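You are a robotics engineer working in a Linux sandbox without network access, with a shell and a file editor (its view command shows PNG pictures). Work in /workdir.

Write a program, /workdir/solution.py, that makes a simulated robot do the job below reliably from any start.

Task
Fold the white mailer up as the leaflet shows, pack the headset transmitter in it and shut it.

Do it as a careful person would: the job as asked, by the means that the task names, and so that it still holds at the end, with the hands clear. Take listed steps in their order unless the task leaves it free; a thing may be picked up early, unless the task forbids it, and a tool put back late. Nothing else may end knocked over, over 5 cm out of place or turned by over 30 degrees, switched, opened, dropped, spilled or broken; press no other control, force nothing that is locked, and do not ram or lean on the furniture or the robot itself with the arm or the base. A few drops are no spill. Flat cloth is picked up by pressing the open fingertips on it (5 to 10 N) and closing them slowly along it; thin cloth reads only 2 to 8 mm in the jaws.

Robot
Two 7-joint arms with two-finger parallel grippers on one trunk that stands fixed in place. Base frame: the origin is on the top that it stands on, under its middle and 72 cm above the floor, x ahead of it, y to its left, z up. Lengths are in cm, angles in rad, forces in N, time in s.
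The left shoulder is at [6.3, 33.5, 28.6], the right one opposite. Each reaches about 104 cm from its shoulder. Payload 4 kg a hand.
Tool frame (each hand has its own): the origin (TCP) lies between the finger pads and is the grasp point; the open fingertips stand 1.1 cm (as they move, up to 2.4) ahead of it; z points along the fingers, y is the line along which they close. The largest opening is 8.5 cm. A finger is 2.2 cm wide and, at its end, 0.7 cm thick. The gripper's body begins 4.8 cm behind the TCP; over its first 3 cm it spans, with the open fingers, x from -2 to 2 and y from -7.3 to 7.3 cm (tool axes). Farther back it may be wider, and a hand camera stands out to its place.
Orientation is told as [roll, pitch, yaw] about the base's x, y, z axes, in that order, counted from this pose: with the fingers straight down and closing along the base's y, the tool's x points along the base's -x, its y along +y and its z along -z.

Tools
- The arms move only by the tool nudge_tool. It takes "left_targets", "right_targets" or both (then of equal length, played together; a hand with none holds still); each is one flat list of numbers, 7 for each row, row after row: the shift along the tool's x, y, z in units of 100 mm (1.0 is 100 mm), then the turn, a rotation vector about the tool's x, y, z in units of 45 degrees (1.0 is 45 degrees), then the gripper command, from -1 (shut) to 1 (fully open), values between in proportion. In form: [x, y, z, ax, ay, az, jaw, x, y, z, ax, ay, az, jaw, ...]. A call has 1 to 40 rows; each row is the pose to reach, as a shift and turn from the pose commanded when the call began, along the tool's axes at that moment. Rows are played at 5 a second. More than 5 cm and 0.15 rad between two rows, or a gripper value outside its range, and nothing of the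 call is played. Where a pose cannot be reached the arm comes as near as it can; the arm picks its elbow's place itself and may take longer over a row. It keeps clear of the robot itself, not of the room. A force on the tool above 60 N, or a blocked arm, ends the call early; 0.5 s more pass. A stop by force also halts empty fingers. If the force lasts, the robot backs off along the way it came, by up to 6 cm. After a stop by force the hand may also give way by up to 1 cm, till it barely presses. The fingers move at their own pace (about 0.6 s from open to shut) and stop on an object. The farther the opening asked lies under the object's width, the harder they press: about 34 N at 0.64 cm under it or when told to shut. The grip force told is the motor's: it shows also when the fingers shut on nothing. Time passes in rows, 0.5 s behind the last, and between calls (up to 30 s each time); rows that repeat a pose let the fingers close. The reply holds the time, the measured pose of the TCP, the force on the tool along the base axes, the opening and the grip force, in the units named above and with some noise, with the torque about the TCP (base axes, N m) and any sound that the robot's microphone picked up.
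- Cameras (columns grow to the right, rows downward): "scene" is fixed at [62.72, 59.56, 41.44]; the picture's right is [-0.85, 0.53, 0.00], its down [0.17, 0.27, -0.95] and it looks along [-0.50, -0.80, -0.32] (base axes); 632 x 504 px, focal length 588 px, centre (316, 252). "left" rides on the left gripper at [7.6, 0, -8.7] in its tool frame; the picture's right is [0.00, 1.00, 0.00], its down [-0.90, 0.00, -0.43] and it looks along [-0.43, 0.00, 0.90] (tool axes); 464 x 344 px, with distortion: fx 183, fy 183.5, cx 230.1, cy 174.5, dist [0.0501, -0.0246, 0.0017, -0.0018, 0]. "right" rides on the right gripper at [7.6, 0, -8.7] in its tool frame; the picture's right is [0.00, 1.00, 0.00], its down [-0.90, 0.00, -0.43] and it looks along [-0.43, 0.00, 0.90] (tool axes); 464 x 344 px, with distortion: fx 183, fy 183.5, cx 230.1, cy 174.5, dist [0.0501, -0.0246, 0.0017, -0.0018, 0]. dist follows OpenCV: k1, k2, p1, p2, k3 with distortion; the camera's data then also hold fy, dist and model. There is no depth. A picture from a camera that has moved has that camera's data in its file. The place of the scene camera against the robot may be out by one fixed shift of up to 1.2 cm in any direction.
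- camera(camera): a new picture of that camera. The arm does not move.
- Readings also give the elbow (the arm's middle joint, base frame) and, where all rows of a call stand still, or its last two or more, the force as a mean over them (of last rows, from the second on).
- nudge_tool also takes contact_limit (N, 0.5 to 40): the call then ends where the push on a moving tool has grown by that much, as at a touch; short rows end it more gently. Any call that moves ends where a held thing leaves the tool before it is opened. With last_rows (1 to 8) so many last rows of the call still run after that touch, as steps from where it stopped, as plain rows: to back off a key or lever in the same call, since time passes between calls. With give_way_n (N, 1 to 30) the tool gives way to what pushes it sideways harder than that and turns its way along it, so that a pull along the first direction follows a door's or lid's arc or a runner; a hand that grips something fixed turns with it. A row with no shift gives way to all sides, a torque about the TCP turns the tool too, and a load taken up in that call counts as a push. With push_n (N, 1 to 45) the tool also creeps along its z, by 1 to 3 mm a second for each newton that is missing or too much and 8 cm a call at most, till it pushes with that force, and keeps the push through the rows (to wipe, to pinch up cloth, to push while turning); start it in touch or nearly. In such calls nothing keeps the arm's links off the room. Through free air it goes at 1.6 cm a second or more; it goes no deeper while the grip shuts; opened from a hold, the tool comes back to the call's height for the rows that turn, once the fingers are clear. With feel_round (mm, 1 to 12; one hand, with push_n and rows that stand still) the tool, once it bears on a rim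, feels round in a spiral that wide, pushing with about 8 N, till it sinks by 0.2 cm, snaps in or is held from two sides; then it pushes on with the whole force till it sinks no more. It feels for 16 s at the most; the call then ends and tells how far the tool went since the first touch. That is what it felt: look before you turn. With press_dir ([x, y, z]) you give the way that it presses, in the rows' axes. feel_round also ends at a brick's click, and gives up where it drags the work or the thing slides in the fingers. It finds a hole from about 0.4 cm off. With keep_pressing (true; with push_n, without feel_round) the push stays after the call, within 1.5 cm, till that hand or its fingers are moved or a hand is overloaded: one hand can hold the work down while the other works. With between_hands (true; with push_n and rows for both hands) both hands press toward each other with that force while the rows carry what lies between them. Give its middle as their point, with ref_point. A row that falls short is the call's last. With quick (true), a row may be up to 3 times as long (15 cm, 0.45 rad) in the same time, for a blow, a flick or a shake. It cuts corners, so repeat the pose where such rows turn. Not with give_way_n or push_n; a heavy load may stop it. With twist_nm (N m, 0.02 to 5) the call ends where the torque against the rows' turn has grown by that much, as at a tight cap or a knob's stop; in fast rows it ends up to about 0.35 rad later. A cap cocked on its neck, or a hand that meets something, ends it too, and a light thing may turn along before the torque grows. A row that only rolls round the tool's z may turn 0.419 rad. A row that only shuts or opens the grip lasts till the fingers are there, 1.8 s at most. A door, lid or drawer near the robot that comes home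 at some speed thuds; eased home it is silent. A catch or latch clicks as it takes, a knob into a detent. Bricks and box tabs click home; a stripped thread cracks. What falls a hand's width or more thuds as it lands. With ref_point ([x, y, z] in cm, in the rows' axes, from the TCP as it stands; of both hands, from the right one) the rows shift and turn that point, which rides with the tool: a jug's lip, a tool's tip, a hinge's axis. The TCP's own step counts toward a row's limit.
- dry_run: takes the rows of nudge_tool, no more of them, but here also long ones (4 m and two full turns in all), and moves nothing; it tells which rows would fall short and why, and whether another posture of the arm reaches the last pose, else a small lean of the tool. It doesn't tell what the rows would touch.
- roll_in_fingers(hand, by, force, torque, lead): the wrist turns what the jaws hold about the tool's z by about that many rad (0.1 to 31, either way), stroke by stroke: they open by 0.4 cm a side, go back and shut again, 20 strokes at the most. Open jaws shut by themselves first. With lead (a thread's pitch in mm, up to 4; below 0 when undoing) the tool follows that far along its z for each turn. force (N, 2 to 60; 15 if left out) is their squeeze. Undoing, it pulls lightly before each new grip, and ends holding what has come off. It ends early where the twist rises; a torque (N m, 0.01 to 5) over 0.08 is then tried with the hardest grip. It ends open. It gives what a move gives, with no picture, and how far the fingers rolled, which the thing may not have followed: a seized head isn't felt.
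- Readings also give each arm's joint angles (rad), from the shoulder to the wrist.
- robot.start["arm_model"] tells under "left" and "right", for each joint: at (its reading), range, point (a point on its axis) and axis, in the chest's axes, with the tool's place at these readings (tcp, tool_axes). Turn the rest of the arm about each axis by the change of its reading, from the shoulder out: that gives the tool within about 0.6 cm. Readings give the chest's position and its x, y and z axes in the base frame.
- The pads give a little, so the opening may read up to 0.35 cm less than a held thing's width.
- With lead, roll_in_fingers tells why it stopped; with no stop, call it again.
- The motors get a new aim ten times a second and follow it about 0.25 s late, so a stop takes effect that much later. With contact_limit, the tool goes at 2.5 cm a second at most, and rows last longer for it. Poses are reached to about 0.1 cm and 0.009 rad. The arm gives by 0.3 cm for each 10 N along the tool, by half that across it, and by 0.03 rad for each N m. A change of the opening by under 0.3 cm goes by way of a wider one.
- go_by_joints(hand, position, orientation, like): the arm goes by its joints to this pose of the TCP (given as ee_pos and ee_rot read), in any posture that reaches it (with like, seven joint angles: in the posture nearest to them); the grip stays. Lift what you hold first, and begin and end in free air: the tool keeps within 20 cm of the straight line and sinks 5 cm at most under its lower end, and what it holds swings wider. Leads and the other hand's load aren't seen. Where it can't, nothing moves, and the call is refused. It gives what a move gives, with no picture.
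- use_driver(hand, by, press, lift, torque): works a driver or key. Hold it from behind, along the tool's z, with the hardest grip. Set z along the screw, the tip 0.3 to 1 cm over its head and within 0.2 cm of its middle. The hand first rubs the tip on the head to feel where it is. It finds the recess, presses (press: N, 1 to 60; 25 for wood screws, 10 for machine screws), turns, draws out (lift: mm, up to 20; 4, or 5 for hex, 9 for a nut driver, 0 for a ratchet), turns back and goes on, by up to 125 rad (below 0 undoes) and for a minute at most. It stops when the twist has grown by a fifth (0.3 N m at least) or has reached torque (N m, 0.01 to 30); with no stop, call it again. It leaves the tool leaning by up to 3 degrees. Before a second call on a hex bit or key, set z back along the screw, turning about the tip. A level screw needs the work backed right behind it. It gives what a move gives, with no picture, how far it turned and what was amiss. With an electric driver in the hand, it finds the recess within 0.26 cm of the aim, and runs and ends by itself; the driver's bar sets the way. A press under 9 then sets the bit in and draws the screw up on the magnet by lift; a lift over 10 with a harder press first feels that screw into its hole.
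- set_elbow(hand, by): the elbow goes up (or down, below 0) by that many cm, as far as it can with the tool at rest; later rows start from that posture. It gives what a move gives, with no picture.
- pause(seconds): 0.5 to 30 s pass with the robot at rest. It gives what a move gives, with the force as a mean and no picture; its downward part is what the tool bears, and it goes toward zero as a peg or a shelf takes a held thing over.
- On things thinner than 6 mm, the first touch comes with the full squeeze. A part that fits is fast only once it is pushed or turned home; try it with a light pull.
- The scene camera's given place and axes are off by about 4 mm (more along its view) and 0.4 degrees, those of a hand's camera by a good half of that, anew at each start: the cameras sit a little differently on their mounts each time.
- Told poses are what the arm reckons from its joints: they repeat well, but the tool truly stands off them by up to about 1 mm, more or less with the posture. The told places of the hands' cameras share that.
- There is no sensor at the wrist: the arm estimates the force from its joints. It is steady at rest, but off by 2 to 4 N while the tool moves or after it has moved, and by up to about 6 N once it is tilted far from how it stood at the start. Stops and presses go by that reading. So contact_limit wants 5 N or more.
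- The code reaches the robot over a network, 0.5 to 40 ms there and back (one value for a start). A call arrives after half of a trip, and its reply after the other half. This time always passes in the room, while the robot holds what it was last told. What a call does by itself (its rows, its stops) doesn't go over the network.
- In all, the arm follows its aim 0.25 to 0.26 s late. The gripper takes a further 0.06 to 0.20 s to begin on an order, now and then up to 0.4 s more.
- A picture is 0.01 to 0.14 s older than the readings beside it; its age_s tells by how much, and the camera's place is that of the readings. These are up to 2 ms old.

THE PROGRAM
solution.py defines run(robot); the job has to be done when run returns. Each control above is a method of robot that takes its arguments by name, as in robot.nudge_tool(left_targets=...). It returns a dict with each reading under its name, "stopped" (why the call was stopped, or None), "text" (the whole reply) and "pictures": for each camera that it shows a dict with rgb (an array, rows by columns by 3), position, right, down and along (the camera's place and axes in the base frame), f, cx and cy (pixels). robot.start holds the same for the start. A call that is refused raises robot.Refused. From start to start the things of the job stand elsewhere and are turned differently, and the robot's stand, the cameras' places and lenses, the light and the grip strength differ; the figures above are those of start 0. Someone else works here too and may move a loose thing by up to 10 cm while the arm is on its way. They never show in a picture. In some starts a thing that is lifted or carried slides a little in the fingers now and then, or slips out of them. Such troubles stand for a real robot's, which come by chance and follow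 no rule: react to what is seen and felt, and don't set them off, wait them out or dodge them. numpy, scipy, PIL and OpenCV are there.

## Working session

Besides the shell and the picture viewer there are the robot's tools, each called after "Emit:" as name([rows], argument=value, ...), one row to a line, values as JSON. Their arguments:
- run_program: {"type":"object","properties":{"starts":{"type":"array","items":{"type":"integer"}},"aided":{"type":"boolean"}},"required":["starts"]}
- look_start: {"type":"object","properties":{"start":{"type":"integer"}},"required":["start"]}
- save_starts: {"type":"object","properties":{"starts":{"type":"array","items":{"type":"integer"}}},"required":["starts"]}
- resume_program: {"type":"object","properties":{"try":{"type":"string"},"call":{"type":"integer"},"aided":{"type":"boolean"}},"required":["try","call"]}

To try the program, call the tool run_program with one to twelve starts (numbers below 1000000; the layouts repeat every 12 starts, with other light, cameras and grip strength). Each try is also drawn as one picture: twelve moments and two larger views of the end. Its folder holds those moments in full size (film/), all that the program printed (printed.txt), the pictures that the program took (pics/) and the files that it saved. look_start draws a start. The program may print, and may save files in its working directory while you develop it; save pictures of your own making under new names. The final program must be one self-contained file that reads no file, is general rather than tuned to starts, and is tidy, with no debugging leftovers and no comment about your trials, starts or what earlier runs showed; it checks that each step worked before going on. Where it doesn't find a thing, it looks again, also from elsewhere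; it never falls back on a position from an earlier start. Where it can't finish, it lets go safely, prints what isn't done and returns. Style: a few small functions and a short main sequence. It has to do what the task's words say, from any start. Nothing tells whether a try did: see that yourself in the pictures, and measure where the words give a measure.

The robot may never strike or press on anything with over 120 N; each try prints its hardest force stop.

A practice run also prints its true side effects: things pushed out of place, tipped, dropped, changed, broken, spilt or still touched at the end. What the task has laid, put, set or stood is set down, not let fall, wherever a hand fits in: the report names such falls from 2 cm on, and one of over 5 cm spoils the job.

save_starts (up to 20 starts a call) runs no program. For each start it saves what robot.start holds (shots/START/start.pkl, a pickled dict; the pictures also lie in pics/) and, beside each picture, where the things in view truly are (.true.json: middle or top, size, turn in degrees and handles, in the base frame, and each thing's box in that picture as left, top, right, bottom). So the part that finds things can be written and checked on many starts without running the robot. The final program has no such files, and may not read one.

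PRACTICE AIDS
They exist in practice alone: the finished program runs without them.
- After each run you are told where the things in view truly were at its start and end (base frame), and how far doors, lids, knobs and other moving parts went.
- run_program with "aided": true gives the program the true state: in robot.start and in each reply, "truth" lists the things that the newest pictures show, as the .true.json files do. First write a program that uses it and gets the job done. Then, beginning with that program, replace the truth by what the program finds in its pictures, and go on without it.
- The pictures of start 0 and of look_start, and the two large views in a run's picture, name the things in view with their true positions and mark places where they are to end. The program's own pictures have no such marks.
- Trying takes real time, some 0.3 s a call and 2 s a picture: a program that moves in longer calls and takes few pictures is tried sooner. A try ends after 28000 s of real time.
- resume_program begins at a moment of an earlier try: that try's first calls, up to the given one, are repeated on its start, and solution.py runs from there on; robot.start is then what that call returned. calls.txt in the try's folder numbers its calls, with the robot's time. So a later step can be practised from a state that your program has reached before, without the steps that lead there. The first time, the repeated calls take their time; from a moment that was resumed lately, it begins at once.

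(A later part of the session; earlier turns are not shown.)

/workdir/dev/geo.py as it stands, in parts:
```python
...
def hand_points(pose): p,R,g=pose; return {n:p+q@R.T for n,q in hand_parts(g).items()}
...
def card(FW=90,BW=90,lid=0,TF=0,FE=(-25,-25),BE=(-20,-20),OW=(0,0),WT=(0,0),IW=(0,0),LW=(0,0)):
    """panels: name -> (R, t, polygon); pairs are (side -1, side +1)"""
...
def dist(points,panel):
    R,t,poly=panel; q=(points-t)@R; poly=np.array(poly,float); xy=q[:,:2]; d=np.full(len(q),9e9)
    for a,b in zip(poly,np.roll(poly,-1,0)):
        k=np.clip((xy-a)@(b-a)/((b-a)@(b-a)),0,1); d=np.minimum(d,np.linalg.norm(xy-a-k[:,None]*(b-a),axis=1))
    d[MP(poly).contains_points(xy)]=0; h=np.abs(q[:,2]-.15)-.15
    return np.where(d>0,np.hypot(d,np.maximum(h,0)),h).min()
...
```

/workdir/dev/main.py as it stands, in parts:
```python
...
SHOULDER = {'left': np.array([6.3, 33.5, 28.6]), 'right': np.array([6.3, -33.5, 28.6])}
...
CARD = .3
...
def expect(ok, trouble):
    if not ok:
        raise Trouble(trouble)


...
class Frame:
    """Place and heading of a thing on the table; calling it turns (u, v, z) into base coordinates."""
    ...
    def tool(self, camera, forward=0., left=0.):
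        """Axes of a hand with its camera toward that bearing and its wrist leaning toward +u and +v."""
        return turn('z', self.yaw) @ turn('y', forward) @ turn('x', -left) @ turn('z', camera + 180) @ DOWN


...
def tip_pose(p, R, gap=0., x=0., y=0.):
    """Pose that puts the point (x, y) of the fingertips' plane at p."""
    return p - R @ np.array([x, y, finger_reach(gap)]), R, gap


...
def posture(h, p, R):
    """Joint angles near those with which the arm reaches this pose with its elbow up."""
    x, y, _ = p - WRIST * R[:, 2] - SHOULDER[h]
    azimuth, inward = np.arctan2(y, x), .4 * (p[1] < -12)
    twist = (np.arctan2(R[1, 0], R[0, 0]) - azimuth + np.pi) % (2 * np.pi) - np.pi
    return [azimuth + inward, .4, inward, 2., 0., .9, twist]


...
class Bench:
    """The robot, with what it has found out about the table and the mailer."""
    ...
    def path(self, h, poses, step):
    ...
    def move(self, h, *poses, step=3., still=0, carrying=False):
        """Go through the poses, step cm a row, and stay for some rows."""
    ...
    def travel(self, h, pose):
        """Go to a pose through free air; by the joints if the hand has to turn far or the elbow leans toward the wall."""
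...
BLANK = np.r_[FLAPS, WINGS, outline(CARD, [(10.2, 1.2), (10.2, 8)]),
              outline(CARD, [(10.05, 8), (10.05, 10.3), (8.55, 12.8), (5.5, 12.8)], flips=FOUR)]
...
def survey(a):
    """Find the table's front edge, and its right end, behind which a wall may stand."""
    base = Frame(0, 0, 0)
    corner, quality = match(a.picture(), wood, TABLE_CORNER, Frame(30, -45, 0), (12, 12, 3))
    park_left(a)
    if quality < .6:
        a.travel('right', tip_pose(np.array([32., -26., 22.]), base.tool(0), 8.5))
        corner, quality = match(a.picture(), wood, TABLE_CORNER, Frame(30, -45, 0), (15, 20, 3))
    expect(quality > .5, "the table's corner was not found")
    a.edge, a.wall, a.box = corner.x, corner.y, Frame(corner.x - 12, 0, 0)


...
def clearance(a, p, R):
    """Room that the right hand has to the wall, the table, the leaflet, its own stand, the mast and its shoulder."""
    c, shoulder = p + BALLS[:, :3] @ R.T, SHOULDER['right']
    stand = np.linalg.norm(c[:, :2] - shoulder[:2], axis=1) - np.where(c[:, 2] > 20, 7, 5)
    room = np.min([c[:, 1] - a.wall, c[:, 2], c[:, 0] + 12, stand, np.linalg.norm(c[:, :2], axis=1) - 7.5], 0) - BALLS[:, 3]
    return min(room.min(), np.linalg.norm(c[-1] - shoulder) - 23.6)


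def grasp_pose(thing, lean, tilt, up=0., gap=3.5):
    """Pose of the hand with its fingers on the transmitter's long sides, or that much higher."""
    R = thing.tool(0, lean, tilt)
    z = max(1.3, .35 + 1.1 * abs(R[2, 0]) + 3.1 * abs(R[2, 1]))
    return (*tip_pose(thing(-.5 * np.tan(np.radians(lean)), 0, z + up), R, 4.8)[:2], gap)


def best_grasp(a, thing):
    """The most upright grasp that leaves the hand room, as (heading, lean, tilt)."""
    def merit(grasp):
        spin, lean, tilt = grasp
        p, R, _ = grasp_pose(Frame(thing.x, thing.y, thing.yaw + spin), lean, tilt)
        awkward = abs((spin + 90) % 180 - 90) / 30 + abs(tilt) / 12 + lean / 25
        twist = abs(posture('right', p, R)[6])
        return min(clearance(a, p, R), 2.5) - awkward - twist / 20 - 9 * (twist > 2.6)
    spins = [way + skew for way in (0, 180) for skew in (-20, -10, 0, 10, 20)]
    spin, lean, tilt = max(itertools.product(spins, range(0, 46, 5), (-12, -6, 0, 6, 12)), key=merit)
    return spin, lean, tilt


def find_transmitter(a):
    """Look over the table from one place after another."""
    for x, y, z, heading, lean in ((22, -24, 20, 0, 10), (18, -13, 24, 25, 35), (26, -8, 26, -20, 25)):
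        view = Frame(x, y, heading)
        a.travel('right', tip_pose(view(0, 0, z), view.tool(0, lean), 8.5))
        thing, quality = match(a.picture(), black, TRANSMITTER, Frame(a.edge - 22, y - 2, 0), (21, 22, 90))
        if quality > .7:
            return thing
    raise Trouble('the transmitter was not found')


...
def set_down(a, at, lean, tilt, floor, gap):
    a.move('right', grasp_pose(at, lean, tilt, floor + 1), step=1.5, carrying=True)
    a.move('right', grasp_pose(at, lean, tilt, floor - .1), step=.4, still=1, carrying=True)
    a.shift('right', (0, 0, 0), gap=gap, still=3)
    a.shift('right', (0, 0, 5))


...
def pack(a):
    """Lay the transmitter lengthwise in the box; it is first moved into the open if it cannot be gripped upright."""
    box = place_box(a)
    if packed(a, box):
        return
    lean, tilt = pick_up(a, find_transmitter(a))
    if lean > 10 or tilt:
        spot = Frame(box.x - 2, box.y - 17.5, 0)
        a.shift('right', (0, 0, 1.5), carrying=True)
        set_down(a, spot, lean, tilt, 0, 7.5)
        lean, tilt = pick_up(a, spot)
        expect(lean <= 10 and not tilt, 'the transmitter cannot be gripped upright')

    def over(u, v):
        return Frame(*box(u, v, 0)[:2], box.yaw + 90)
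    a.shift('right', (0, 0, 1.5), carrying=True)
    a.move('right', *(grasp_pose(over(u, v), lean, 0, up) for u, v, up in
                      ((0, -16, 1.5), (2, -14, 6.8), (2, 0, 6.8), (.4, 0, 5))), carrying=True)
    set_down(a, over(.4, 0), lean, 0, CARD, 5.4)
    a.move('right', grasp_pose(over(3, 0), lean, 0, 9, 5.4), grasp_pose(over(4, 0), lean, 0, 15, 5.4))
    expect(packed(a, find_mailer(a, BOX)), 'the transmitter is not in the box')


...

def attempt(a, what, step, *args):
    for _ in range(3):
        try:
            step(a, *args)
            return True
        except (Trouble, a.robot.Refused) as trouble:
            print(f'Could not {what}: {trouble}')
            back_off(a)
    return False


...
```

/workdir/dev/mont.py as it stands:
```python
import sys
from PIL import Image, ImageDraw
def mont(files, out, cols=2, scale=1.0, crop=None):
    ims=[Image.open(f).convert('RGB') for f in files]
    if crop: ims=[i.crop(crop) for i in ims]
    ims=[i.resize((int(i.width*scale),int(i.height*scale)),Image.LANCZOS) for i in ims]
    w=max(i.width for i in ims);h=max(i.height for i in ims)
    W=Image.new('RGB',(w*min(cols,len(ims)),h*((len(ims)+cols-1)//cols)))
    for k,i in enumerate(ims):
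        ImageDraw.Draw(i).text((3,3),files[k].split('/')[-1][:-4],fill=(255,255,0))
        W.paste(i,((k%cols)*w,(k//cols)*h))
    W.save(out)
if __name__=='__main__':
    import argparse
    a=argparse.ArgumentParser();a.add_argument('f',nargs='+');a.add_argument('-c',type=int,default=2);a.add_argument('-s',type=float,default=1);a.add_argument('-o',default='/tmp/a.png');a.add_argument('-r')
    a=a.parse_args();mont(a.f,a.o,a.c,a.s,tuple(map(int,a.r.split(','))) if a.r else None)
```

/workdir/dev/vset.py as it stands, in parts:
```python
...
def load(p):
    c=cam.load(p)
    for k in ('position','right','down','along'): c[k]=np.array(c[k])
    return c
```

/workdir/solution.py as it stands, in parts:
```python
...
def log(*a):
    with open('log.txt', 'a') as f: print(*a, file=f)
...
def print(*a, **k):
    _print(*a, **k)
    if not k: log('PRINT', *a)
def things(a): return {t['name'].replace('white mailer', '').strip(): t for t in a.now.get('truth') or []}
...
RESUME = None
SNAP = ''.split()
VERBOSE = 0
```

```bash
cd /workdir && cat > dev/gr2.py <<'EOF'
import sys,re,glob,pickle; sys.path.insert(0,'/workdir/dev')
import numpy as np, types, main as M
np.set_printoptions(precision=1,suppress=True,linewidth=200)
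for s in range(36,48):
    d='runs/034_start%d'%s; L=[l for l in open(d+'/log.txt') if 'see TRANS' in l]
    m=pickle.load(open(d+'/mark10.pkl','rb'))[1]; a=types.SimpleNamespace(wall=m['wall'],edge=m['edge'])
    t=[float(v) for v in L[1].split()[3:6]]; T=M.Frame(*t); spin,lean,tilt=M.best_grasp(a,T)
    p,R,_=M.grasp_pose(M.Frame(T.x,T.y,T.yaw+spin),lean,tilt); w=p-31*R[:,2]
    print(s,'wall %.1f'%a.wall,t,spin,lean,tilt,'clear %.1f'%M.clearance(a,p,R),'wrist-wall %.1f'%(w[1]-a.wall),'E',[re.search(r'E (\[.*\])',l).group(1) for l in L[:3]],L[2].split()[6])
for d in sorted(glob.glob('runs/03[34]*')):
    L=[l.split()[3:6] for l in open(d+'/log.txt') if 'see BLANK' in l]
    print(d[5:],' '.join('(%.0f,%.0f,%.0f)'%tuple(map(float,l)) for l in L))
EOF
python3 dev/gr2.py; grep -c . runs/034_start40/log.txt; grep -h "see TRANS" runs/034_start40/log.txt; grep -h "mark" runs/034_start40/log.txt | cut -c1-70
```

```text
36 wall -47.3 [23.12, -35.84, -47.1] 0 10 12 clear 2.5 wrist-wall 12.1 E ['[  5. -35.]', '[ 15. -26.]', '[ 26. -25.]'] q=0.96
37 wall -47.9 [17.44, -33.8, 37.4] 0 30 0 clear 2.3 wrist-wall 24.0 E ['[  5. -35.]', '[ 15. -22.]', '[ 25. -17.]'] q=0.90
38 wall -47.6 [17.61, -33.71, 90.7] -20 35 -6 clear 2.7 wrist-wall 30.3 E ['[  5. -35.]', '[ 15. -20.]', '[ 22. -12.]'] q=0.67
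39 wall -47.5 [20.71, -36.49, -53.6] 10 20 12 clear 2.4 wrist-wall 8.5 E ['[  5. -35.]', '[ 16. -26.]', '[ 27. -26.]'] q=0.73
40 wall -47.9 [21.28, -31.41, -3.5] 0 20 0 clear 2.8 wrist-wall 15.8 E ['[  5. -35.]', '[ 15. -26.]', '[ 26. -24.]'] q=0.93
41 wall -47.9 [16.77, -32.12, -0.7] 0 30 0 clear 3.2 wrist-wall 15.6 E ['[  5. -35.]', '[ 19. -24.]', '[ 29. -22.]'] q=0.81
42 wall -42.7 [18.0, -25.15, 36.6] 0 25 0 clear 4.7 wrist-wall 25.8 E ['[  5. -35.]', '[ 13. -21.]', '[ 20. -15.]'] q=0.88
43 wall -43.2 [-0.26, -23.06, 36.1] 0 40 0 clear 1.4 wrist-wall 32.4 E ['[  5. -35.]', '[ 11. -17.]', '[16. -7.]'] q=0.73
44 wall -42.8 [16.99, -28.65, -76.8] 160 35 0 clear 2.8 wrist-wall 32.7 E ['[  5. -35.]', '[ 10. -18.]', '[15. -9.]'] q=0.70
45 wall -48.3 [17.6, -35.66, 69.3] -20 35 0 clear 2.7 wrist-wall 26.8 E ['[  5. -35.]', '[ 16. -20.]', '[ 25. -14.]'] q=0.68
46 wall -48.0 [26.25, -27.09, -88.5] 180 20 0 clear 3.0 wrist-wall 32.0 E ['[  5. -35.]', '[ 12. -24.]', '[ 17. -16.]'] q=0.92
47 wall -47.5 [16.41, -29.69, -2.0] 0 30 0 clear 3.0 wrist-wall 17.2 E ['[  6. -37.]', '[ 18. -21.]', '[ 28. -19.]'] q=0.84
033_start24 (21,-1,8) (25,6,0) (30,11,1) (29,11,-1) (29,11,-1) (29,11,-1)
033_start25 (17,1,6) (24,7,1) (30,11,0) (29,11,-1) (29,11,-1) (28,9,-1)
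033_start26 (15,-3,-22) (15,-4,-22) (22,1,-2) (27,7,-0) (29,10,-1) (29,10,-1) (29,10,-1)
033_start27 (16,-5,10) (16,-5,10) (21,1,3) (26,8,1) (30,11,-1) (30,11,-1) (30,11,-1)
033_start28 (20,-6,24) (20,-6,24) (23,2,13) (26,9,3) (30,11,-1) (30,11,-1) (30,10,-1)
033_start29 (18,-9,5) (18,-9,5) (22,-3,3) (25,5,0) (30,11,-0) (30,11,-0) (29,11,-0)
033_start30 (13,1,-5) (13,1,-5) (21,4,2) (26,8,0) (30,10,-1) (30,10,-1) (30,10,-1)
033_start31 (17,-8,-7) (16,-8,-7) (20,-2,-2) (22,6,-1) (24,11,-1) (24,11,-1) (24,11,-1)
033_start32 (19,6,-15) (19,6,-15) (27,8,-1) (30,10,-1) (30,10,-1) (30,10,-1)
033_start33 (21,-11,10) (21,-10,10) (24,-3,4) (26,5,1) (29,11,-0) (29,11,0) (29,11,-0)
033_start34 (16,-0,-6) (23,4,1) (29,9,1) (29,10,-1) (29,10,-1) (29,10,-1)
033_start35 (18,-4,27) (18,-4,27) (22,3,15) (28,10,4) (30,11,-1) (30,11,-1) (29,10,-1)
034_start36 (21,-2,8) (25,5,2) (30,11,1) (29,11,-0) (29,11,-0) (30,11,-0)
034_start37 (17,1,6) (23,6,1) (30,10,1) (29,11,-1) (29,11,-1) (29,11,-1)
034_start38 (15,-3,-23) (15,-3,-23) (22,1,-3) (26,6,-1) (30,11,-1) (30,11,-1) (30,10,-1)
034_start39 (17,-5,10) (16,-5,10) (21,1,3) (26,7,1) (30,11,-0) (29,11,-1) (29,11,-1) (29,11,-1)
034_start40 (20,-7,24) (20,-7,24) (22,0,13) (26,7,5) (29,11,1) (29,10,0) (29,10,0) (28,10,1)
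034_start41 (18,-10,5) (18,-10,5) (22,-2,0) (26,4,-1) (29,11,-0) (29,11,-0) (29,11,-0)
034_start42 (13,-0,-5) (13,-0,-5) (21,3,2) (28,8,1) (30,10,-1) (30,10,-1) (30,10,-1)
034_start43 (17,-8,-7) (17,-8,-7) (20,-0,0) (23,7,0) (25,11,-1) (25,11,-2) (25,10,-1)
034_start44 (20,6,-14) (20,6,-14) (28,8,1) (30,10,-1) (30,11,-1) (29,10,-1)
034_start45 (21,-10,10) (21,-10,10) (24,-3,2) (26,4,-1) (29,11,-1) (29,11,-1) (29,10,-1)
034_start46 (16,-0,-6) (16,-0,-6) (23,3,0) (28,9,0) (30,10,-1) (30,10,-1) (30,10,-1)
034_start47 (18,-4,27) (18,-4,27) (22,3,15) (27,10,4) (30,11,-2) (30,10,-2) (30,11,-2)
99
[242] see TRANSMITTER 21.24 -31.41 -3.5 q=0.99  E [  5. -35.] | 
[244] see TRANSMITTER 21.28 -31.41 -3.5 q=0.98  E [ 15. -26.] | 
[246] see TRANSMITTER 21.18 -31.36 -3.0 q=0.93  E [ 26. -24.] | 
[255] see TRANSMITTER 21.90 -12.64 0.0 q=0.99  E [  6. -23.] | 
[257] see TRANSMITTER 21.90 -12.65 0.1 q=0.97  E [ 12. -16.] | 
=== mark 0 find the table call 0 t 0.0 shift [0. 0. 0.] 18:54:37
=== mark 1 lay out the blank call 4 t 8.2 shift [0. 0. 0.] 18:54:50
=== mark 2 crease the back wall call 41 t 68.5 shift [-0.31 -0.04 -0. 
=== mark 3 raise the front wall call 58 t 106.7 shift [-0.31 -0.04 -0.
=== mark 4 raise the back wall call 69 t 134.4 shift [-0.31 -0.04 -0. 
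=== mark 5 fold the right side call 88 t 178.0 shift [-0.31 -0.04 -0. 
=== mark 6 fold the left side call 138 t 274.3 shift [-0.31 -0.04 -0. 
=== mark 7 fold the left wing call 178 t 350.1 shift [-0.31 -0.04 -0. 
=== mark 8 fold the right wing call 200 t 388.6 shift [-0.31 -0.04 -0.
=== mark 9 crease the tuck flap call 215 t 418.4 shift [-0.31 -0.04 -0
=== mark 10 pack the transmitter call 237 t 456.2 shift [-0.31 -0.04 -
=== mark 11 shut the lid call 270 t 498.5 shift [-0.31 -0.04 -0.  ] 19
=== mark 12 end call 294 t 551.7 shift [-0.31 -0.04 -0.  ] 19:15:58
```

```bash
cd /workdir && cat > dev/x6.py <<'EOF'

np.set_printoptions(precision=2, suppress=True, linewidth=200)
def st(a, tag):
    p, R = a.pose('right'); w = p - 31 * R[:, 2] - SHOULDER['right']
    print(tag, 't %.1f' % a.now['time'], np.array(a.now['right_joint angles']), 'E', np.round(a.now['right_elbow']), 'w %.1f' % np.linalg.norm(w))
def rows(a, path):
    p, R, _ = a.aim['right']
    return np.ravel([[*R.T @ (q - p) / 10, *Rot.from_matrix(R.T @ Q).as_rotvec() * 4 / np.pi, gap / 4.25 - 1] for q, Q, gap in path]).tolist()
def run(robot):
    a = Bench(robot); survey(a)
    a.travel('right', tip_pose(Frame(24.5, 5, 0)(1, 0, 17), Frame(0, 0, 0).tool(0), 8.5)); st(a, 'box')
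    view = Frame(22, -24, 0)
    a.travel('right', tip_pose(view(0, 0, 20), view.tool(0, 10), 8.5)); st(a, 'view')
    def hand(up): return grasp_pose(Frame(24.3, -34.6, 111.2), 0, -12, up, 7.5)
    p, R, g = hand(11)
    a.travel('right', (p + [1, 2, 0], R, g)); st(a, 'look')
    a.move('right', hand(5), hand(2.5)); st(a, 'low')
    a.move('right', hand(1.5)); st(a, 'lift')
    path = a.path('right', [grasp_pose(Frame(22.5, -12.4, 0), 0, -12, 3)], 1.5)
    print(a.robot.dry_run(right_targets=rows(a, path))['text'][:900])
    for k, pose in enumerate(path):
        try: a.move('right', pose)
        except Trouble as t: print('!!', t); break
        finally: st(a, 'row %d' % k)
EOF
cat dev/main.py dev/x6.py > solution.py
```

```text
(no output)
```

Emit:
run_program(starts=[44], aided=true)

```text
start 44: the program ran to its end; ended at 47 s after 25 calls; force stops 0; side effects: none; picture: runs/035_start44/film.png
truly, at the start (base frame, cm): white mailer middle [18.9, 6.0, 0.2], turned 76.0 degrees; headset transmitter middle [16.9, -28.5, 1.2], turned -76.0 degrees; white mailer inside top [18.5, 6.1, 0.3], turned 76.0 degrees; white mailer right front ear middle [28.9, 14.0, 0.2], turned to -0.0 degrees (shut 90.0, open 0.0); white mailer front wall middle [26.4, 4.1, 0.2], turned to 0.0 degrees (shut 90.0, open 0.0); white mailer right outer wall middle [21.6, 16.6, 0.2], turned to -0.0 degrees (shut 90.0, open 0.0); white mailer right wall top middle [22.3, 19.4, 0.2], turned to 0.0 degrees (shut 90.0, open 0.0); white mailer left front ear middle [23.8, -5.8, 0.2], turned to -0.0 degrees (shut 90.0, open 0.0); white mailer right inner wall middle [23.0, 22.1, 0.2], turned to 0.0 degrees (shut 90.0, open 0.0); white mailer left outer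 wall middle [16.2, -4.6, 0.2], turned to -0.0 degrees (shut 90.0, open 0.0); white mailer right back ear middle [14.0, 17.8, 0.2], turned to 0.0 degrees (shut 90.0, open 0.0); white mailer left wall top middle [15.5, -7.3, 0.2], turned to 0.0 degrees (shut 90.0, open 0.0); white mailer back wall middle [11.3, 7.9, 0.2], turned to -0.0 degrees (shut 90.0, open 0.0)
truly, at the end (base frame, cm): white mailer middle [18.9, 6.0, 0.2], turned 76.0 degrees; headset transmitter middle [16.9, -28.5, 1.2], turned -76.0 degrees; white mailer inside top [18.5, 6.1, 0.3], turned 76.0 degrees; white mailer left inner wall middle [14.8, -10.1, 0.2], turned to 0.0 degrees (shut 90.0, open 0.0); white mailer left front ear middle [23.8, -5.8, 0.2], turned to -0.0 degrees (shut 90.0, open 0.0); white mailer left wall top middle [15.5, -7.3, 0.2], turned to 0.0 degrees (shut 90.0, open 0.0); white mailer left outer wall middle [16.2, -4.6, 0.2], turned to -0.0 degrees (shut 90.0, open 0.0); white mailer left back ear middle [8.9, -2.0, 0.2], turned to 0.0 degrees (shut 90.0, open 0.0); white mailer front wall middle [26.4, 4.1, 0.2], turned to 0.0 degrees (shut 90.0, open 0.0); white mailer back wall middle [11.3, 7.9, 0.2], turned to -0.0 degrees (shut 90.0, open 0.0); white mailer right inner wall middle [23.0, 22.1, 0.2], turned to 0.0 degrees (shut 90.0, open 0.0); white mailer left lid wing middle [1.6, 1.1, 0.2], turned to 0.0 degrees (shut 90.0, open 0.0); white mailer right front ear middle [28.9, 14.0, 0.2], turned to -0.0 degrees (shut 90.0, open 0.0); white mailer right wall top middle [22.3, 19.4, 0.2], turned to 0.0 degrees (shut 90.0, open 0.0); white mailer right outer wall middle [21.6, 16.6, 0.2], turned to -0.0 degrees (shut 90.0, open 0.0); white mailer lid middle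 [4.0, 9.8, 0.2], turned to -0.0 degrees (shut 90.0, open 0.0)
truly, parts that move: white mailer right front ear turns from 90 (shut) to 0 (open) degrees: -0 at the start, -0 to -0 on the way, -0 at the end; white mailer front wall turns from 90 (shut) to 0 (open) degrees: 0 at the start, 0 to 0 on the way, 0 at the end; white mailer right outer wall turns from 90 (shut) to 0 (open) degrees: -0 at the start, -0 to -0 on the way, -0 at the end; white mailer right wall top turns from 90 (shut) to 0 (open) degrees: 0 at the start, 0 to 0 on the way, 0 at the end; white mailer left front ear turns from 90 (shut) to 0 (open) degrees: -0 at the start, -0 to -0 on the way, -0 at the end; white mailer right inner wall turns from 90 (shut) to 0 (open) degrees: 0 at the start, 0 to 0 on the way, 0 at the end; white mailer left outer wall turns from 90 (shut) to 0 (open) degrees: -0 at the start, -0 to -0 on the way, -0 at the end; white mailer right back ear turns from 90 (shut) to 0 (open) degrees: 0 at the start, 0 to 0 on the way, 0 at the end
box t 20.6 [ 1.01  0.42 -0.13  1.76  0.07  0.96 -1.16] E [ 16. -19.  67.] w 47.6
view t 24.5 [ 0.44 -0.04  0.05  2.26 -0.07  1.08 -0.36] E [  5. -34.  71.] w 32.7
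look t 32.4 [0.23 0.17 0.14 2.34 0.04 0.83 1.83] E [ 13. -32.  70.] w 30.2
low t 33.8 [0.14 0.43 0.14 2.49 0.04 0.42 1.9 ] E [ 24. -31.  67.] w 25.5
lift t 34.5 [0.13 0.47 0.14 2.5  0.04 0.37 1.9 ] E [ 25. -31.  66.] w 25.3
right hand would fall short: row 13, 14, 15 (row 13: joint 4 at its end (1 is at the shoulder); short by 0.7 cm and 0.07 rad; no clear posture reaches the last pose from here; it does with the tool turned by [-0.192, -0.175, -0.035] rad about the base axes)
row 0 t 35.8 [ 0.18  0.46  0.16  2.49 -0.07  0.39  1.85] E [ 25. -30.  66.] w 25.4
row 1 t 36.5 [ 0.21  0.46  0.16  2.49 -0.14  0.41  1.76] E [ 24. -30.  66.] w 25.6
row 2 t 37.3 [ 0.23  0.46  0.16  2.49 -0.21  0.41  1.67] E [ 24. -29.  66.] w 25.6
row 3 t 38.0 [ 0.26  0.45  0.15  2.49 -0.28  0.42  1.58] E [ 24. -29.  66.] w 25.5
row 4 t 38.7 [ 0.28  0.45  0.15  2.5  -0.36  0.42  1.49] E [ 24. -28.  66.] w 25.4
row 5 t 39.5 [ 0.3   0.44  0.14  2.5  -0.43  0.41  1.41] E [ 24. -28.  67.] w 25.2
row 6 t 40.2 [ 0.33  0.44  0.13  2.51 -0.51  0.4   1.32] E [ 23. -28.  67.] w 24.9
row 7 t 41.0 [ 0.35  0.43  0.12  2.52 -0.59  0.38  1.24] E [ 23. -27.  67.] w 24.5
row 8 t 42.1 [ 0.19  0.43 -0.15  2.53 -0.4   0.3   0.83] E [ 23. -30.  67.] w 24.2
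row 9 t 44.0 [-0.1   0.5  -0.6   2.53  0.3   0.25 -0.09] E [ 26. -36.  66.] w 23.9
!! stopped in row 1 (right hand): the arm was blocked (upper arm on something outside); the commanded pose is now the measured one
row 10 t 46.6 [-0.16  0.55 -0.78  2.51  0.64  0.3  -0.5 ] E [ 27. -37.  65.] w 24.3
```

```bash
cd /workdir
python3 - <<'EOF'
s=open('dev/main.py').read()
old=s[s.index("def best_grasp(a, thing):"):s.index("def find_transmitter(")]
new='''def beside(box):
    """A free place where the transmitter can be gripped upright."""
    return Frame(box.x - 2, box.y - 17.5, 0)


def best_grasp(a, thing):
    """The most upright grasp that leaves the hand room all the way to the box's side, as (heading, lean, tilt)."""
    def rate(spin, lean, tilt):
        end = beside(a.box)
        places = np.linspace((thing.x, thing.y, (thing.yaw + spin + 180) % 360 - 180), (end.x, end.y, end.yaw), 4)
        way = [grasp_pose(Frame(*place), lean, tilt)[:2] for place in places]
        twist = max(abs(posture('right', *pose)[6]) for pose in way)
        room = min(clearance(a, *pose) for pose in way) - 9 * (twist > 2.6)
        awkward = abs((spin + 90) % 180 - 90) / 30 + abs(tilt) / 12 + lean / 25 + twist / 20
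        return min(room, 2.5) + 4 * min(room - 1, 0) - awkward, room, (spin, lean, tilt)
    spins = [way + skew for way in (0, 180) for skew in (-20, -10, 0, 10, 20)]
    _, room, grasp = max(itertools.starmap(rate, itertools.product(spins, range(0, 46, 5), (-12, -6, 0, 6, 12))))
    a.room = room
    return grasp


'''
s=s.replace(old,new).replace("spot = Frame(box.x - 2, box.y - 17.5, 0)","spot = beside(box)")
open('dev/main.py','w').write(s)
EOF
cat > dev/gmap.py <<'EOF'
import sys,time,functools; sys.path.insert(0,'/workdir/dev')
import numpy as np, types, main as M
from multiprocessing import Pool
M.turn=lambda ax,d,f=functools.lru_cache(None)(M.turn):f(ax,round(float(d),1))
wall=float(sys.argv[1]); edge=float(sys.argv[2])
def one(t):
    a=types.SimpleNamespace(wall=wall,edge=edge,box=M.Frame(min(edge-3.5,24)+.3,5.1,0))
    g=M.best_grasp(a,M.Frame(*t)); return a.room,g
xs=eval(sys.argv[3]); ys=eval(sys.argv[4]); yaws=(0,30,60,90,120,150)
with Pool(2) as P:
    for y in ys:
        R=P.map(one,[(x,y,w) for x in xs for w in yaws])
        print('y%4d '%y+' | '.join('x%d '%x+' '.join('%4.1f'%R[i*6+j][0] for j in range(6)) for i,x in enumerate(xs)))
EOF
time python3 dev/gmap.py -42.8 31.5 "(14,18,23,28)" "(-38,-36,-34,-31,-27,-22,-17)"
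```

```text
y -38 x14  1.4  1.6  1.6 -0.0 -3.3 -1.4 | x18  1.4  2.0  2.3  2.8  0.2 -1.3 | x23  1.4  2.3  3.1  2.8  1.8 -0.7 | x28  1.4  2.3  2.4  2.7  2.0  0.6
y -36 x14  2.0  1.7  1.4  0.7 -2.4  0.5 | x18  2.2  2.3  2.8  2.3  0.7  0.6 | x23  2.4  2.4  3.8  2.5  2.7  0.9 | x28  2.5  2.4  3.2  2.6  2.4  1.7
y -34 x14  2.2  2.5  1.7  1.8 -0.7  2.4 | x18  3.0  3.3  2.6  2.8  1.5  2.6 | x23  2.6  3.4  2.7  2.8  2.8  2.5 | x28  2.2  2.7  3.6  2.6  2.6  2.3
y -31 x14  2.8  2.8  2.5  1.7  1.2  2.5 | x18  3.9  3.9  2.3  2.3  2.4  3.0 | x23  4.3  4.2  4.2  2.8  2.5  2.5 | x28  3.8  4.1  2.6  2.7  3.3  3.0
y -27 x14  2.8  2.7  2.4  2.7  2.8  2.7 | x18  2.8  3.7  2.7  2.8  2.7  3.4 | x23  2.8  3.1  4.2  2.8  2.8  3.0 | x28  2.4  2.5  4.0  3.0  3.0  3.8
y -22 x14  3.0  3.4  4.1  2.7  2.3  2.4 | x18  4.5  4.0  4.0  4.4  2.8  2.5 | x23  4.4  2.9  2.5  2.8  4.0  3.7 | x28  4.0  4.4  4.0  3.0  5.0  3.2
y -17 x14  3.6  2.4  3.4  2.9  2.6  2.0 | x18  2.9  2.4  2.8  4.3  2.9  4.0 | x23  2.6  3.3  3.2  2.6  2.5  2.5 | x28  3.5  3.5  3.5  3.5  3.5  3.5
real	0m8.909s
user	0m14.547s
sys	0m0.082s
```

```bash
cd /workdir && sed -i 's/for skew in (-20, -10, 0, 10, 20)\]/for skew in range(-30, 31, 10)]/' dev/main.py && python3 dev/gmap.py -42.8 31.5 "(14,18,23)" "(-38,-36,-34)"; python3 dev/gmap.py -42.8 26.7 "(-8,-4,0,4,8)" "(-31,-27,-23,-19,-15,-12)"; python3 dev/mont.py runs/034_start43/film/*0*.png -c 3 -s .6 >/dev/null 2>&1; ls runs/034_start43/film runs/034_start43/pics | tr '\n' ' ' | tail -c 900; cat shots/7/pics/*scene.true.json 2>/dev/null | python3 -c "
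import json,sys
d=json.load(sys.stdin)
for t in (d if isinstance(d,list) else d['things']):
    if 'mailer' not in t['name']: print({k:t[k] for k in t if k in('name','centre','size','yaw')})"
```

```text
y -38 x14  1.6  1.6  1.6  0.8 -2.2 -0.8 | x18  2.3  2.0  2.3  2.8  1.0 -0.8 | x23  2.3  2.3  3.1  2.8  2.6 -0.7
y -36 x14  2.0  1.7  1.4  1.6 -0.5  1.2 | x18  2.3  2.3  2.8  2.8  1.7  1.2 | x23  2.7  2.4  3.8  2.5  2.5  0.9
y -34 x14  2.2  2.5  1.7  1.7  0.8  2.2 | x18  3.0  3.3  2.6  2.6  1.8  2.6 | x23  2.6  3.4  2.7  2.8  2.5  2.5
y -31 x-8 -3.4 -1.2 -1.3 -1.6 -1.6 -3.0 | x-4 -3.0 -1.6 -0.5 -0.5 -0.3 -0.3 | x0 -2.5 -1.6 -0.6 -0.4 -0.3 -0.3 | x4 -1.5  0.1  0.3  0.4  0.4 -0.4 | x8  0.7  0.6  0.6  0.7  0.6  0.7
y -27 x-8 -0.8 -0.6 -0.6 -0.6 -2.2 -2.7 | x-4  0.2  0.6  0.6  0.2  0.2 -0.7 | x0 -0.4  0.7  0.9  0.9  0.1  0.1 | x4  0.7  1.6  1.7  1.7  0.5 -0.4 | x8  1.7  1.7  1.6  2.6  2.6  1.0
y -23 x-8  0.4  0.6  0.6 -0.7 -2.1 -2.3 | x-4  1.3  1.1  1.5  1.5 -0.5 -0.5 | x0  1.7  1.7  1.6  1.5 -0.4 -0.3 | x4  2.7  2.8  2.8  2.4  0.9  0.7 | x8  2.8  2.8  2.9  2.7  3.0  2.7
y -19 x-8  0.7  0.5  0.7 -1.7 -1.9 -0.4 | x-4  1.7  1.7  1.7 -0.3 -0.8  0.7 | x0  2.2  2.2  2.7  2.2 -0.6  1.8 | x4  2.5  2.8  2.4  2.8 -0.0  2.8 | x8  2.8  3.9  3.0  2.4  2.8  2.6
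y -15 x-8  0.2  0.2  0.2 -2.4 -1.4 -0.4 | x-4  0.0  0.3  0.3 -1.3 -1.3 -0.6 | x0  0.6  0.9  0.3 -0.5 -1.0  0.7 | x4  2.4  2.1  1.2  1.2  0.7  2.6 | x8  2.8  2.2  2.4  2.7  2.4  2.8
y -12 x-8 -1.2 -1.2 -1.7 -3.1 -1.9 -1.5 | x-4 -1.8 -1.6 -1.6 -2.3 -2.3 -1.9 | x0  0.4  0.0 -1.5 -2.2 -0.0  0.4 | x4  1.7  1.7  0.1 -0.4  1.0  2.5 | x8  3.0  2.5  1.0  1.4  1.2  2.3
 066_right.json 066_right.png 067_scene.json 067_scene.png 069_right.json 069_right.png 076_right.json 076_right.png 088_scene.json 088_scene.png 090_right.json 090_right.png 104_scene.json 104_scene.png 108_right.json 108_right.png 164_scene.json 164_scene.png 166_right.json 166_right.png 208_scene.json 208_scene.png 210_right.json 210_right.png 217_right.json 217_right.png 231_scene.json 231_scene.png 233_right.json 233_right.png 247_scene.json 247_scene.png 249_right.json 249_right.png 263_scene.json 263_scene.png 265_right.json 265_right.png 266_right.json 266_right.png 268_right.json 268_right.png 270_right.json 270_right.png 272_right.json 272_right.png 282_right.json 282_right.png 284_right.json 284_right.png 295_right.json 295_right.png 296_right.json 296_right.png 297_scene.json 297_scene.png 299_right.json 299_right.png 321_right.json 321_right.png 322_scene.json 322_scene.png {'name': 'headset transmitter', 'centre': [-0.4, -22.9, 1.2], 'size': [8.5, 4.8, 2.4], 'yaw': 37.0}
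```

```bash
cd /workdir && cat dev/geo.py | head -50; sed -n 246,262p runs/034_start47/calls.txt; ls runs/034_start47/film; ls runs/025*/pics runs/026*/pics 2>/dev/null | tail -30 | tr '\n' ' '
```

```text
"""hand and card geometry for clearance checks (box frame = base frame)"""
import numpy as np
exec(open('/workdir/dev/main.py').read())
from scipy.spatial import ConvexHull
class MP:
    def __init__(s,p): s.p=np.array(p,float)
    def contains_points(s,q):
        c=np.array([(b[0]-a[0])*(q[:,1]-a[1])-(b[1]-a[1])*(q[:,0]-a[0]) for a,b in zip(s.p,np.roll(s.p,-1,0))]); return (c>=0).all(0)|(c<=0).all(0)
def prism(yz,x0,x1,d=.3):
    yz=np.array(yz,float); yz=yz[ConvexHull(yz).vertices]; P=[]
    for a,b in zip(yz,np.roll(yz,-1,0)):
        n=int(np.linalg.norm(b-a)/d)+1; P+=[a+(b-a)*k/n for k in range(n)]
    P=np.array(P); xs=np.linspace(x0,x1,int((x1-x0)/d)+2)
    g=np.array([(y,z) for y in np.arange(yz[:,0].min(),yz[:,0].max(),d*1.5) for z in np.arange(yz[:,1].min(),yz[:,1].max(),d*1.5)]); g=g[MP(yz).contains_points(g)]
    return np.array([(x,*p) for x in xs for p in P]+[(x,*p) for x in (x0,x1) for p in g])
def caps(a,b,r): return [np.array(c)+r*polar(t) for c in (a,b) for t in range(0,360,30)]
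_H={}
def hand_parts(gap):
    gap=round(gap,1)
    if gap in _H: return _H[gap]
    g,t=gap/2,finger_reach(gap); J=(g+.75,t-4.45); K=(g+2.55,t-5.1)
    th=np.arctan2(3.68,4.42)-np.arctan2(J[0]-1.32,J[1]+7.75); C=np.array([3.06,-8.35])+3.17*polar(np.degrees(th)-6.8)
    F={'pad':prism([(g,t),(g+.72,t),(g+.72,t-3.75),(g,t-3.75)],-1.1,1.1),
       'follower':prism([(g+.7,t-.65),(g+1.35,t-.9)]+caps(J,K,.6),-1.15,1.15),
       'spring':prism(caps((1.32,-7.75),J,.65),-1.95,1.95),
       'coupler':prism(caps(K,C,.62),-1.35,1.35),'driver':prism(caps((3.06,-8.35),C,.7),-1.35,1.35)}
    H={}
    for n,p in F.items(): H[n+'+']=p; H[n+'-']=p*[1,-1,1]
    H['base']=np.r_[prism([(-3.75,-6.5),(3.75,-6.5),(3.75,-9),(-3.75,-9)],-3,3,.5),np.array([(*(3.9*polar(a)),z) for a in range(0,360,8) for z in np.arange(-30,-9,.6)])]
    H['rear']=prism([(-2,-8.4),(2,-8.4),(2,-12),(-2,-12)],-5.4,-3,.4); H['camera']=prism([(-2.2,-8.3),(2.2,-8.3),(2.2,-12),(-2.2,-12)],4,9.6,.4)
    _H[gap]=H; return H
def hand_points(pose): p,R,g=pose; return {n:p+q@R.T for n,q in hand_parts(g).items()}
def hinge(T,point,axis,deg):
    R=Rot.from_rotvec(np.radians(deg)*np.array(axis,float)).as_matrix(); p=np.array([*point,.15]); return T[0]@R, T[0]@(p-R@p)+T[1]
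def card(FW=90,BW=90,lid=0,TF=0,FE=(-25,-25),BE=(-20,-20),OW=(0,0),WT=(0,0),IW=(0,0),LW=(0,0)):
    """panels: name -> (R, t, polygon); pairs are (side -1, side +1)"""
    I=(np.eye(3),np.zeros(3)); r=lambda a,b,c,d:[(a,c),(b,c),(b,d),(a,d)]
    f=hinge(I,(5.25,0),(0,-1,0),FW); b=hinge(I,(-5.25,0),(0,1,0),BW); l=hinge(b,(-10.3,0),(0,1,0),lid); t=hinge(l,(-20.3,0),(0,1,0),TF)
    P={'base':(*I,r(-5.25,5.25,-8.27,8.27)),'FW':(*f,r(5.25,10.2,-8,8)),'BW':(*b,r(-10.3,-5.25,-8,8)),'lid':(*l,r(-20.3,-10.3,-7.2,7.2)),'TF':(*t,r(-25.05,-20.3,-6.7,6.7))}
    for k,s in enumerate((-1,1)):
        m=lambda q:[(u,s*v) for u,v in q]; H=lambda T,v,a:hinge(T,(0,s*v),(s,0,0),a); n='-+'[k]
        ear=[(5.5,8),(10.05,8),(10.05,10.3),(8.55,12.8),(5.5,12.8)]
        P['FE'+n]=(*H(f,8,FE[k]),m(ear)); P['BE'+n]=(*H(b,8,BE[k]),m([(-u,v) for u,v in ear]))
        o=H(I,8.27,OW[k]); w=H(o,13.35,WT[k]); i=H(w,14,IW[k])
        P['OW'+n]=(*o,m(r(-5.3,5.3,8.27,13.35))); P['WT'+n]=(*w,m(r(-5.3,5.3,13.35,14))); P['IW'+n]=(*i,m([(-4.9,14),(4.9,14),(4.65,18.85),(3.7,19.2),(-3.7,19.2),(-4.65,18.85)]))
        P['LW'+n]=(*H(l,7.1,LW[k]),m([(-10.8,7.1),(-11.5,9.1),(-12.8,10.1),(-15,11.35),(-17.3,11.35),(-19.6,9.3),(-20.1,7.1)]))
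    return P
def dist(points,panel):
    R,t,poly=panel; q=(points-t)@R; poly=np.array(poly,float); xy=q[:,:2]; d=np.full(len(q),9e9)
    for a,b in zip(poly,np.roll(poly,-1,0)):
246 472.4 s camera
247 474.1 s nudge_tool
248 474.1 s camera
249 475.5 s nudge_tool
250 477.4 s nudge_tool
251 478.2 s nudge_tool
252 479.4 s nudge_tool
253 480.9 s nudge_tool
254 481.8 s nudge_tool
255 482.6 s nudge_tool
256 483.9 s nudge_tool
257 485.2 s nudge_tool
258 486.1 s nudge_tool
259 487.8 s nudge_tool
260 489.9 s nudge_tool
261 489.9 s camera
262 490.2 s camera
00_0s.png
01_23s.png
02_64s.png
03_94s.png
04_134s.png
05_170s.png
06_241s.png
07_293s.png
08_391s.png
09_444s.png
10_547s.png
11_567s.png
387_scene.json 387_scene.png 388_scene.json 388_scene.png 391_scene.json 391_scene.png 395_scene.json 395_scene.png 399_scene.json 399_scene.png 401_scene.json 401_scene.png 405_scene.json 405_scene.png 409_scene.json 409_scene.png 413_scene.json 413_scene.png 417_scene.json 417_scene.png 421_scene.json 421_scene.png 425_scene.json 425_scene.png 427_scene.json 427_scene.png 429_scene.json 429_scene.png 430_left.json 430_left.png 
```

```bash
cd /workdir && sed -n 50,80p dev/geo.py; cat > /tmp/g.py <<'EOF'
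import sys; sys.path.insert(0,'/workdir/dev')
exec(open('/workdir/dev/geo.py').read().split("if __name__")[0])
C=card(FW=90,BW=87,lid=-21,TF=50,FE=(90,90),BE=(90,90),OW=(90,90),WT=(90,90),IW=(90,90),LW=(89,89))
for u in (0,.2,.4):
  for z in (1.3,.9,.6):
    for gap in (5.0,5.4,5.8):
        T=Frame(u,0,90); R=T.tool(0,5,0); p=tip_pose(T(0,0,z+.2),R,4.8)[0]
        H=hand_points((p,R,gap)); out=[]
        for pn in ('FW','BW','lid','TF'):
            d,n=min((np.min(dist(q,C[pn])),n) for n,q in H.items()); out.append('%s %.2f %s'%(pn,d,n))
        print(u,z,gap,' | '.join(out))
EOF
python3 /tmp/g.py
```

```text
    for a,b in zip(poly,np.roll(poly,-1,0)):
        k=np.clip((xy-a)@(b-a)/((b-a)@(b-a)),0,1); d=np.minimum(d,np.linalg.norm(xy-a-k[:,None]*(b-a),axis=1))
    d[MP(poly).contains_points(xy)]=0; h=np.abs(q[:,2]-.15)-.15
    return np.where(d>0,np.hypot(d,np.maximum(h,0)),h).min()
def clear(pose,P,skip=(),n=2):
    H=hand_points(pose); out=[]
    for pn,panel in P.items():
        if pn in skip: continue
        out.append(min((dist(q,panel),hn,pn) for hn,q in H.items() if (hn[:-1],pn) not in skip))
    return sorted(out)[:n]
def fmt(c): return '  '.join('%.2f %s/%s'%x for x in c)
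def dense(poses,step=.7):
    a=Bench.__new__(Bench); a.aim={'h':poses[0]}; return [poses[0]]+a.path('h',poses[1:],step)
def hands(p1,p2):
    from scipy.spatial import cKDTree
    A,B=hand_points(p1),hand_points(p2); T={n:cKDTree(q) for n,q in B.items()}
    return min((T[m].query(q)[0].min(),n,m) for n,q in A.items() for m in B)
def draw(poses,P,out='/tmp/a.png',lim=((-14,16),(-22,22),(-5,24))):
    ims=[]; S=13
    for i,j in ((0,2),(1,2),(0,1)):
        im=np.full((int((lim[j][1]-lim[j][0])*S),int((lim[i][1]-lim[i][0])*S),3),255,np.uint8); px=lambda q:np.int32(np.c_[q[:,i]-lim[i][0],lim[j][1]-q[:,j]]*S)
        for k,pose in enumerate(poses):
            for n,q in hand_points(pose).items(): cv2.polylines(im,[cv2.convexHull(px(q))],True,((200,80,0),(0,140,0),(0,0,220),(160,0,160))[k%4],1,cv2.LINE_AA)
        for R,t,poly in P.values(): cv2.polylines(im,[px(np.c_[np.array(poly),np.full(len(poly),.15)]@R.T+t)],True,(0,0,0),2,cv2.LINE_AA)
        ims.append(im)
    h=max(len(i) for i in ims); cv2.imwrite(out,np.hstack([cv2.copyMakeBorder(i,0,h-len(i),0,2,cv2.BORDER_CONSTANT) for i in ims]))
box=Frame(0,0,0)
0 1.3 5.0 FW 0.08 follower+ | BW 0.25 follower- | lid 0.19 coupler- | TF 3.47 base
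0 1.3 5.4 FW -0.10 follower+ | BW 0.08 follower- | lid 0.04 coupler- | TF 3.47 base
0 1.3 5.8 FW -0.12 follower+ | BW -0.04 follower- | lid -0.11 coupler- | TF 3.47 base
0 0.9 5.0 FW -0.13 follower+ | BW 0.10 follower- | lid 0.03 coupler- | TF 3.47 base
0 0.9 5.4 FW -0.10 follower+ | BW -0.07 follower- | lid -0.13 coupler- | TF 3.47 base
0 0.9 5.8 FW -0.12 follower+ | BW -0.15 follower- | lid -0.15 coupler- | TF 3.47 base
0 0.6 5.0 FW -0.13 follower+ | BW 0.01 follower- | lid -0.10 coupler- | TF 3.47 base
0 0.6 5.4 FW -0.10 follower+ | BW -0.12 follower- | lid -0.15 follower- | TF 3.47 base
0 0.6 5.8 FW -0.12 follower+ | BW -0.13 follower- | lid -0.15 coupler- | TF 3.47 base
0.2 1.3 5.0 FW -0.10 follower+ | BW 0.41 follower- | lid 0.37 coupler- | TF 3.67 base
0.2 1.3 5.4 FW -0.12 follower+ | BW 0.26 follower- | lid 0.22 coupler- | TF 3.67 base
0.2 1.3 5.8 FW -0.15 follower+ | BW 0.15 follower- | lid 0.07 coupler- | TF 3.67 base
0.2 0.9 5.0 FW -0.10 follower+ | BW 0.24 follower- | lid 0.21 coupler- | TF 3.67 base
0.2 0.9 5.4 FW -0.12 follower+ | BW 0.13 follower- | lid 0.06 coupler- | TF 3.67 base
0.2 0.9 5.8 FW -0.15 follower+ | BW 0.00 follower- | lid -0.09 coupler- | TF 3.67 base
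0.2 0.6 5.0 FW -0.10 follower+ | BW 0.12 follower- | lid 0.09 coupler- | TF 3.67 base
0.2 0.6 5.4 FW -0.12 follower+ | BW 0.01 follower- | lid -0.07 coupler- | TF 3.67 base
0.2 0.6 5.8 FW -0.15 follower+ | BW -0.12 follower- | lid -0.15 coupler- | TF 3.67 base
0.4 1.3 5.0 FW -0.12 follower+ | BW 0.59 follower- | lid 0.55 coupler- | TF 3.87 base
0.4 1.3 5.4 FW -0.15 follower+ | BW 0.46 follower- | lid 0.40 coupler- | TF 3.87 base
0.4 1.3 5.8 FW -0.15 follower+ | BW 0.29 follower- | lid 0.25 coupler- | TF 3.85 driver-
0.4 0.9 5.0 FW -0.12 follower+ | BW 0.44 follower- | lid 0.39 coupler- | TF 3.87 base
0.4 0.9 5.4 FW -0.15 follower+ | BW 0.28 follower- | lid 0.24 coupler- | TF 3.87 base
0.4 0.9 5.8 FW -0.15 follower+ | BW 0.14 follower- | lid 0.09 coupler- | TF 3.87 base
0.4 0.6 5.0 FW -0.12 follower+ | BW 0.31 follower- | lid 0.27 coupler- | TF 3.87 base
0.4 0.6 5.4 FW -0.15 follower+ | BW 0.17 follower- | lid 0.12 coupler- | TF 3.87 base
0.4 0.6 5.8 FW -0.15 follower+ | BW 0.02 follower- | lid -0.03 coupler- | TF 3.87 base
```

```bash
cd /workdir && python3 - <<'EOF'
s=open('dev/main.py').read()
def rep(a,b):
    global s
    assert s.count(a)==1,(a,s.count(a)); s=s.replace(a,b)
rep("    a.room = room\n","    expect(room > 0, 'there is no room to grip the transmitter')\n")
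rep("np.linalg.norm(c[-1] - shoulder) - 23.6)","1.7 * (np.linalg.norm(c[-1] - shoulder) - 24.6))")
rep("z = max(1.3, .35","z = max(.9, .35")
rep("((22, -24, 20, 0, 10), (18","((24, -19, 17, 10, 18), (18")
rep("Frame(a.edge - 22, y - 2, 0)","Frame(a.edge - 22, y - 5, 0)")
rep("np.array([32., -26., 22.])","np.array([33., -21., 22.])")
rep("(2, 0, 6.8), (.4, 0, 5)","(2, 0, 6.8), (.4, 0, 5)")
rep("set_down(a, over(.4, 0), lean, 0, CARD, 5.4)","set_down(a, over(.15, 0), lean, 0, CARD, 5.4)")
rep("""def attempt(a, what, step, *args):
    for _ in range(3):""","""def attempt(a, what, step, *args):
    for _ in range(5):""")
open('dev/main.py','w').write(s)
EOF
sed -i 's/g=M.best_grasp(a,M.Frame(\*t)); return a.room,g/M.expect=lambda ok,t:R.append(sys._getframe(1).f_locals["room"]); R=[]; g=M.best_grasp(a,M.Frame(*t)); return R[0],g/' dev/gmap.py
cat > dev/x7.py <<'EOF'
STOP = 3; RESUME = None; SNAP = []; VERBOSE = 0
def virtual(a):
    a.box = Frame(min(a.edge - 3.5, 24) + .3, 5.1, 0)
    a.travel('right', tip_pose(a.box(1, 0, 17), a.box.tool(0), 8.5))
    return a.box
place_box = virtual
def find_mailer(a, shape): return a.box
_seen = []
def packed(a, box):
    t = things(a).get('headset transmitter'); return bool(t) and t['centre'][1] > 0
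_m1 = Bench.move
def _m2(self, h, *p, **k):
    try: _m1(self, h, *p, **k)
    finally:
        t = things(self).get('headset transmitter')
        if k.get('carrying') and t:
            q, R = self.pose(h); log('      inhand', R.T @ (np.array(t['centre']) - q), 'z %.1f tilt %s gap %.2f F %.0f' % (t['centre'][2], t['tilt'], self.gap(h), self.now[h + '_gripper_force']))
Bench.move = _m2
STEPS = (STEPS[0], STEPS[10], ('again', lambda a: None))
EOF
cat dev/main.py dev/dbg2.py dev/x7.py > solution.py; python3 dev/fake.py 31.5 24.3 -34.6 -68.8 | grep -E "^\(10|swing 10"; python3 dev/gmap.py -42.8 26.7 "(-4,0,4)" "(-27,-23,-19)"
```

```text
(10, 'pick_up:731', 'right') [25.9 39.3 18.9  1.9  2.8]
(10, 'pick_up:733', 'right') [25.9 39.3 18.9  1.9  2.8]
(10, 'set_down:739', 'right') [25.9 22.5 17.2  1.9  4.6]
y -27 x-4  0.1  0.3  0.3  0.2 -0.7 -0.7 | x0 -0.4  0.7  0.6  0.7 -0.5 -1.2 | x4  0.7  1.7  1.5  1.7  0.5 -1.0
y -23 x-4  0.7  1.5  1.5  1.5 -0.5 -0.5 | x0  1.7  1.7  1.5  1.5 -0.5 -0.5 | x4  2.7  2.5  2.5  2.4 -0.2  0.7
y -19 x-4  1.7  1.5  1.7 -0.3 -1.4  0.5 | x0  2.2  2.0  2.7  2.2 -1.4  1.8 | x4  2.6  2.5  2.4  3.0 -0.0  2.8
```

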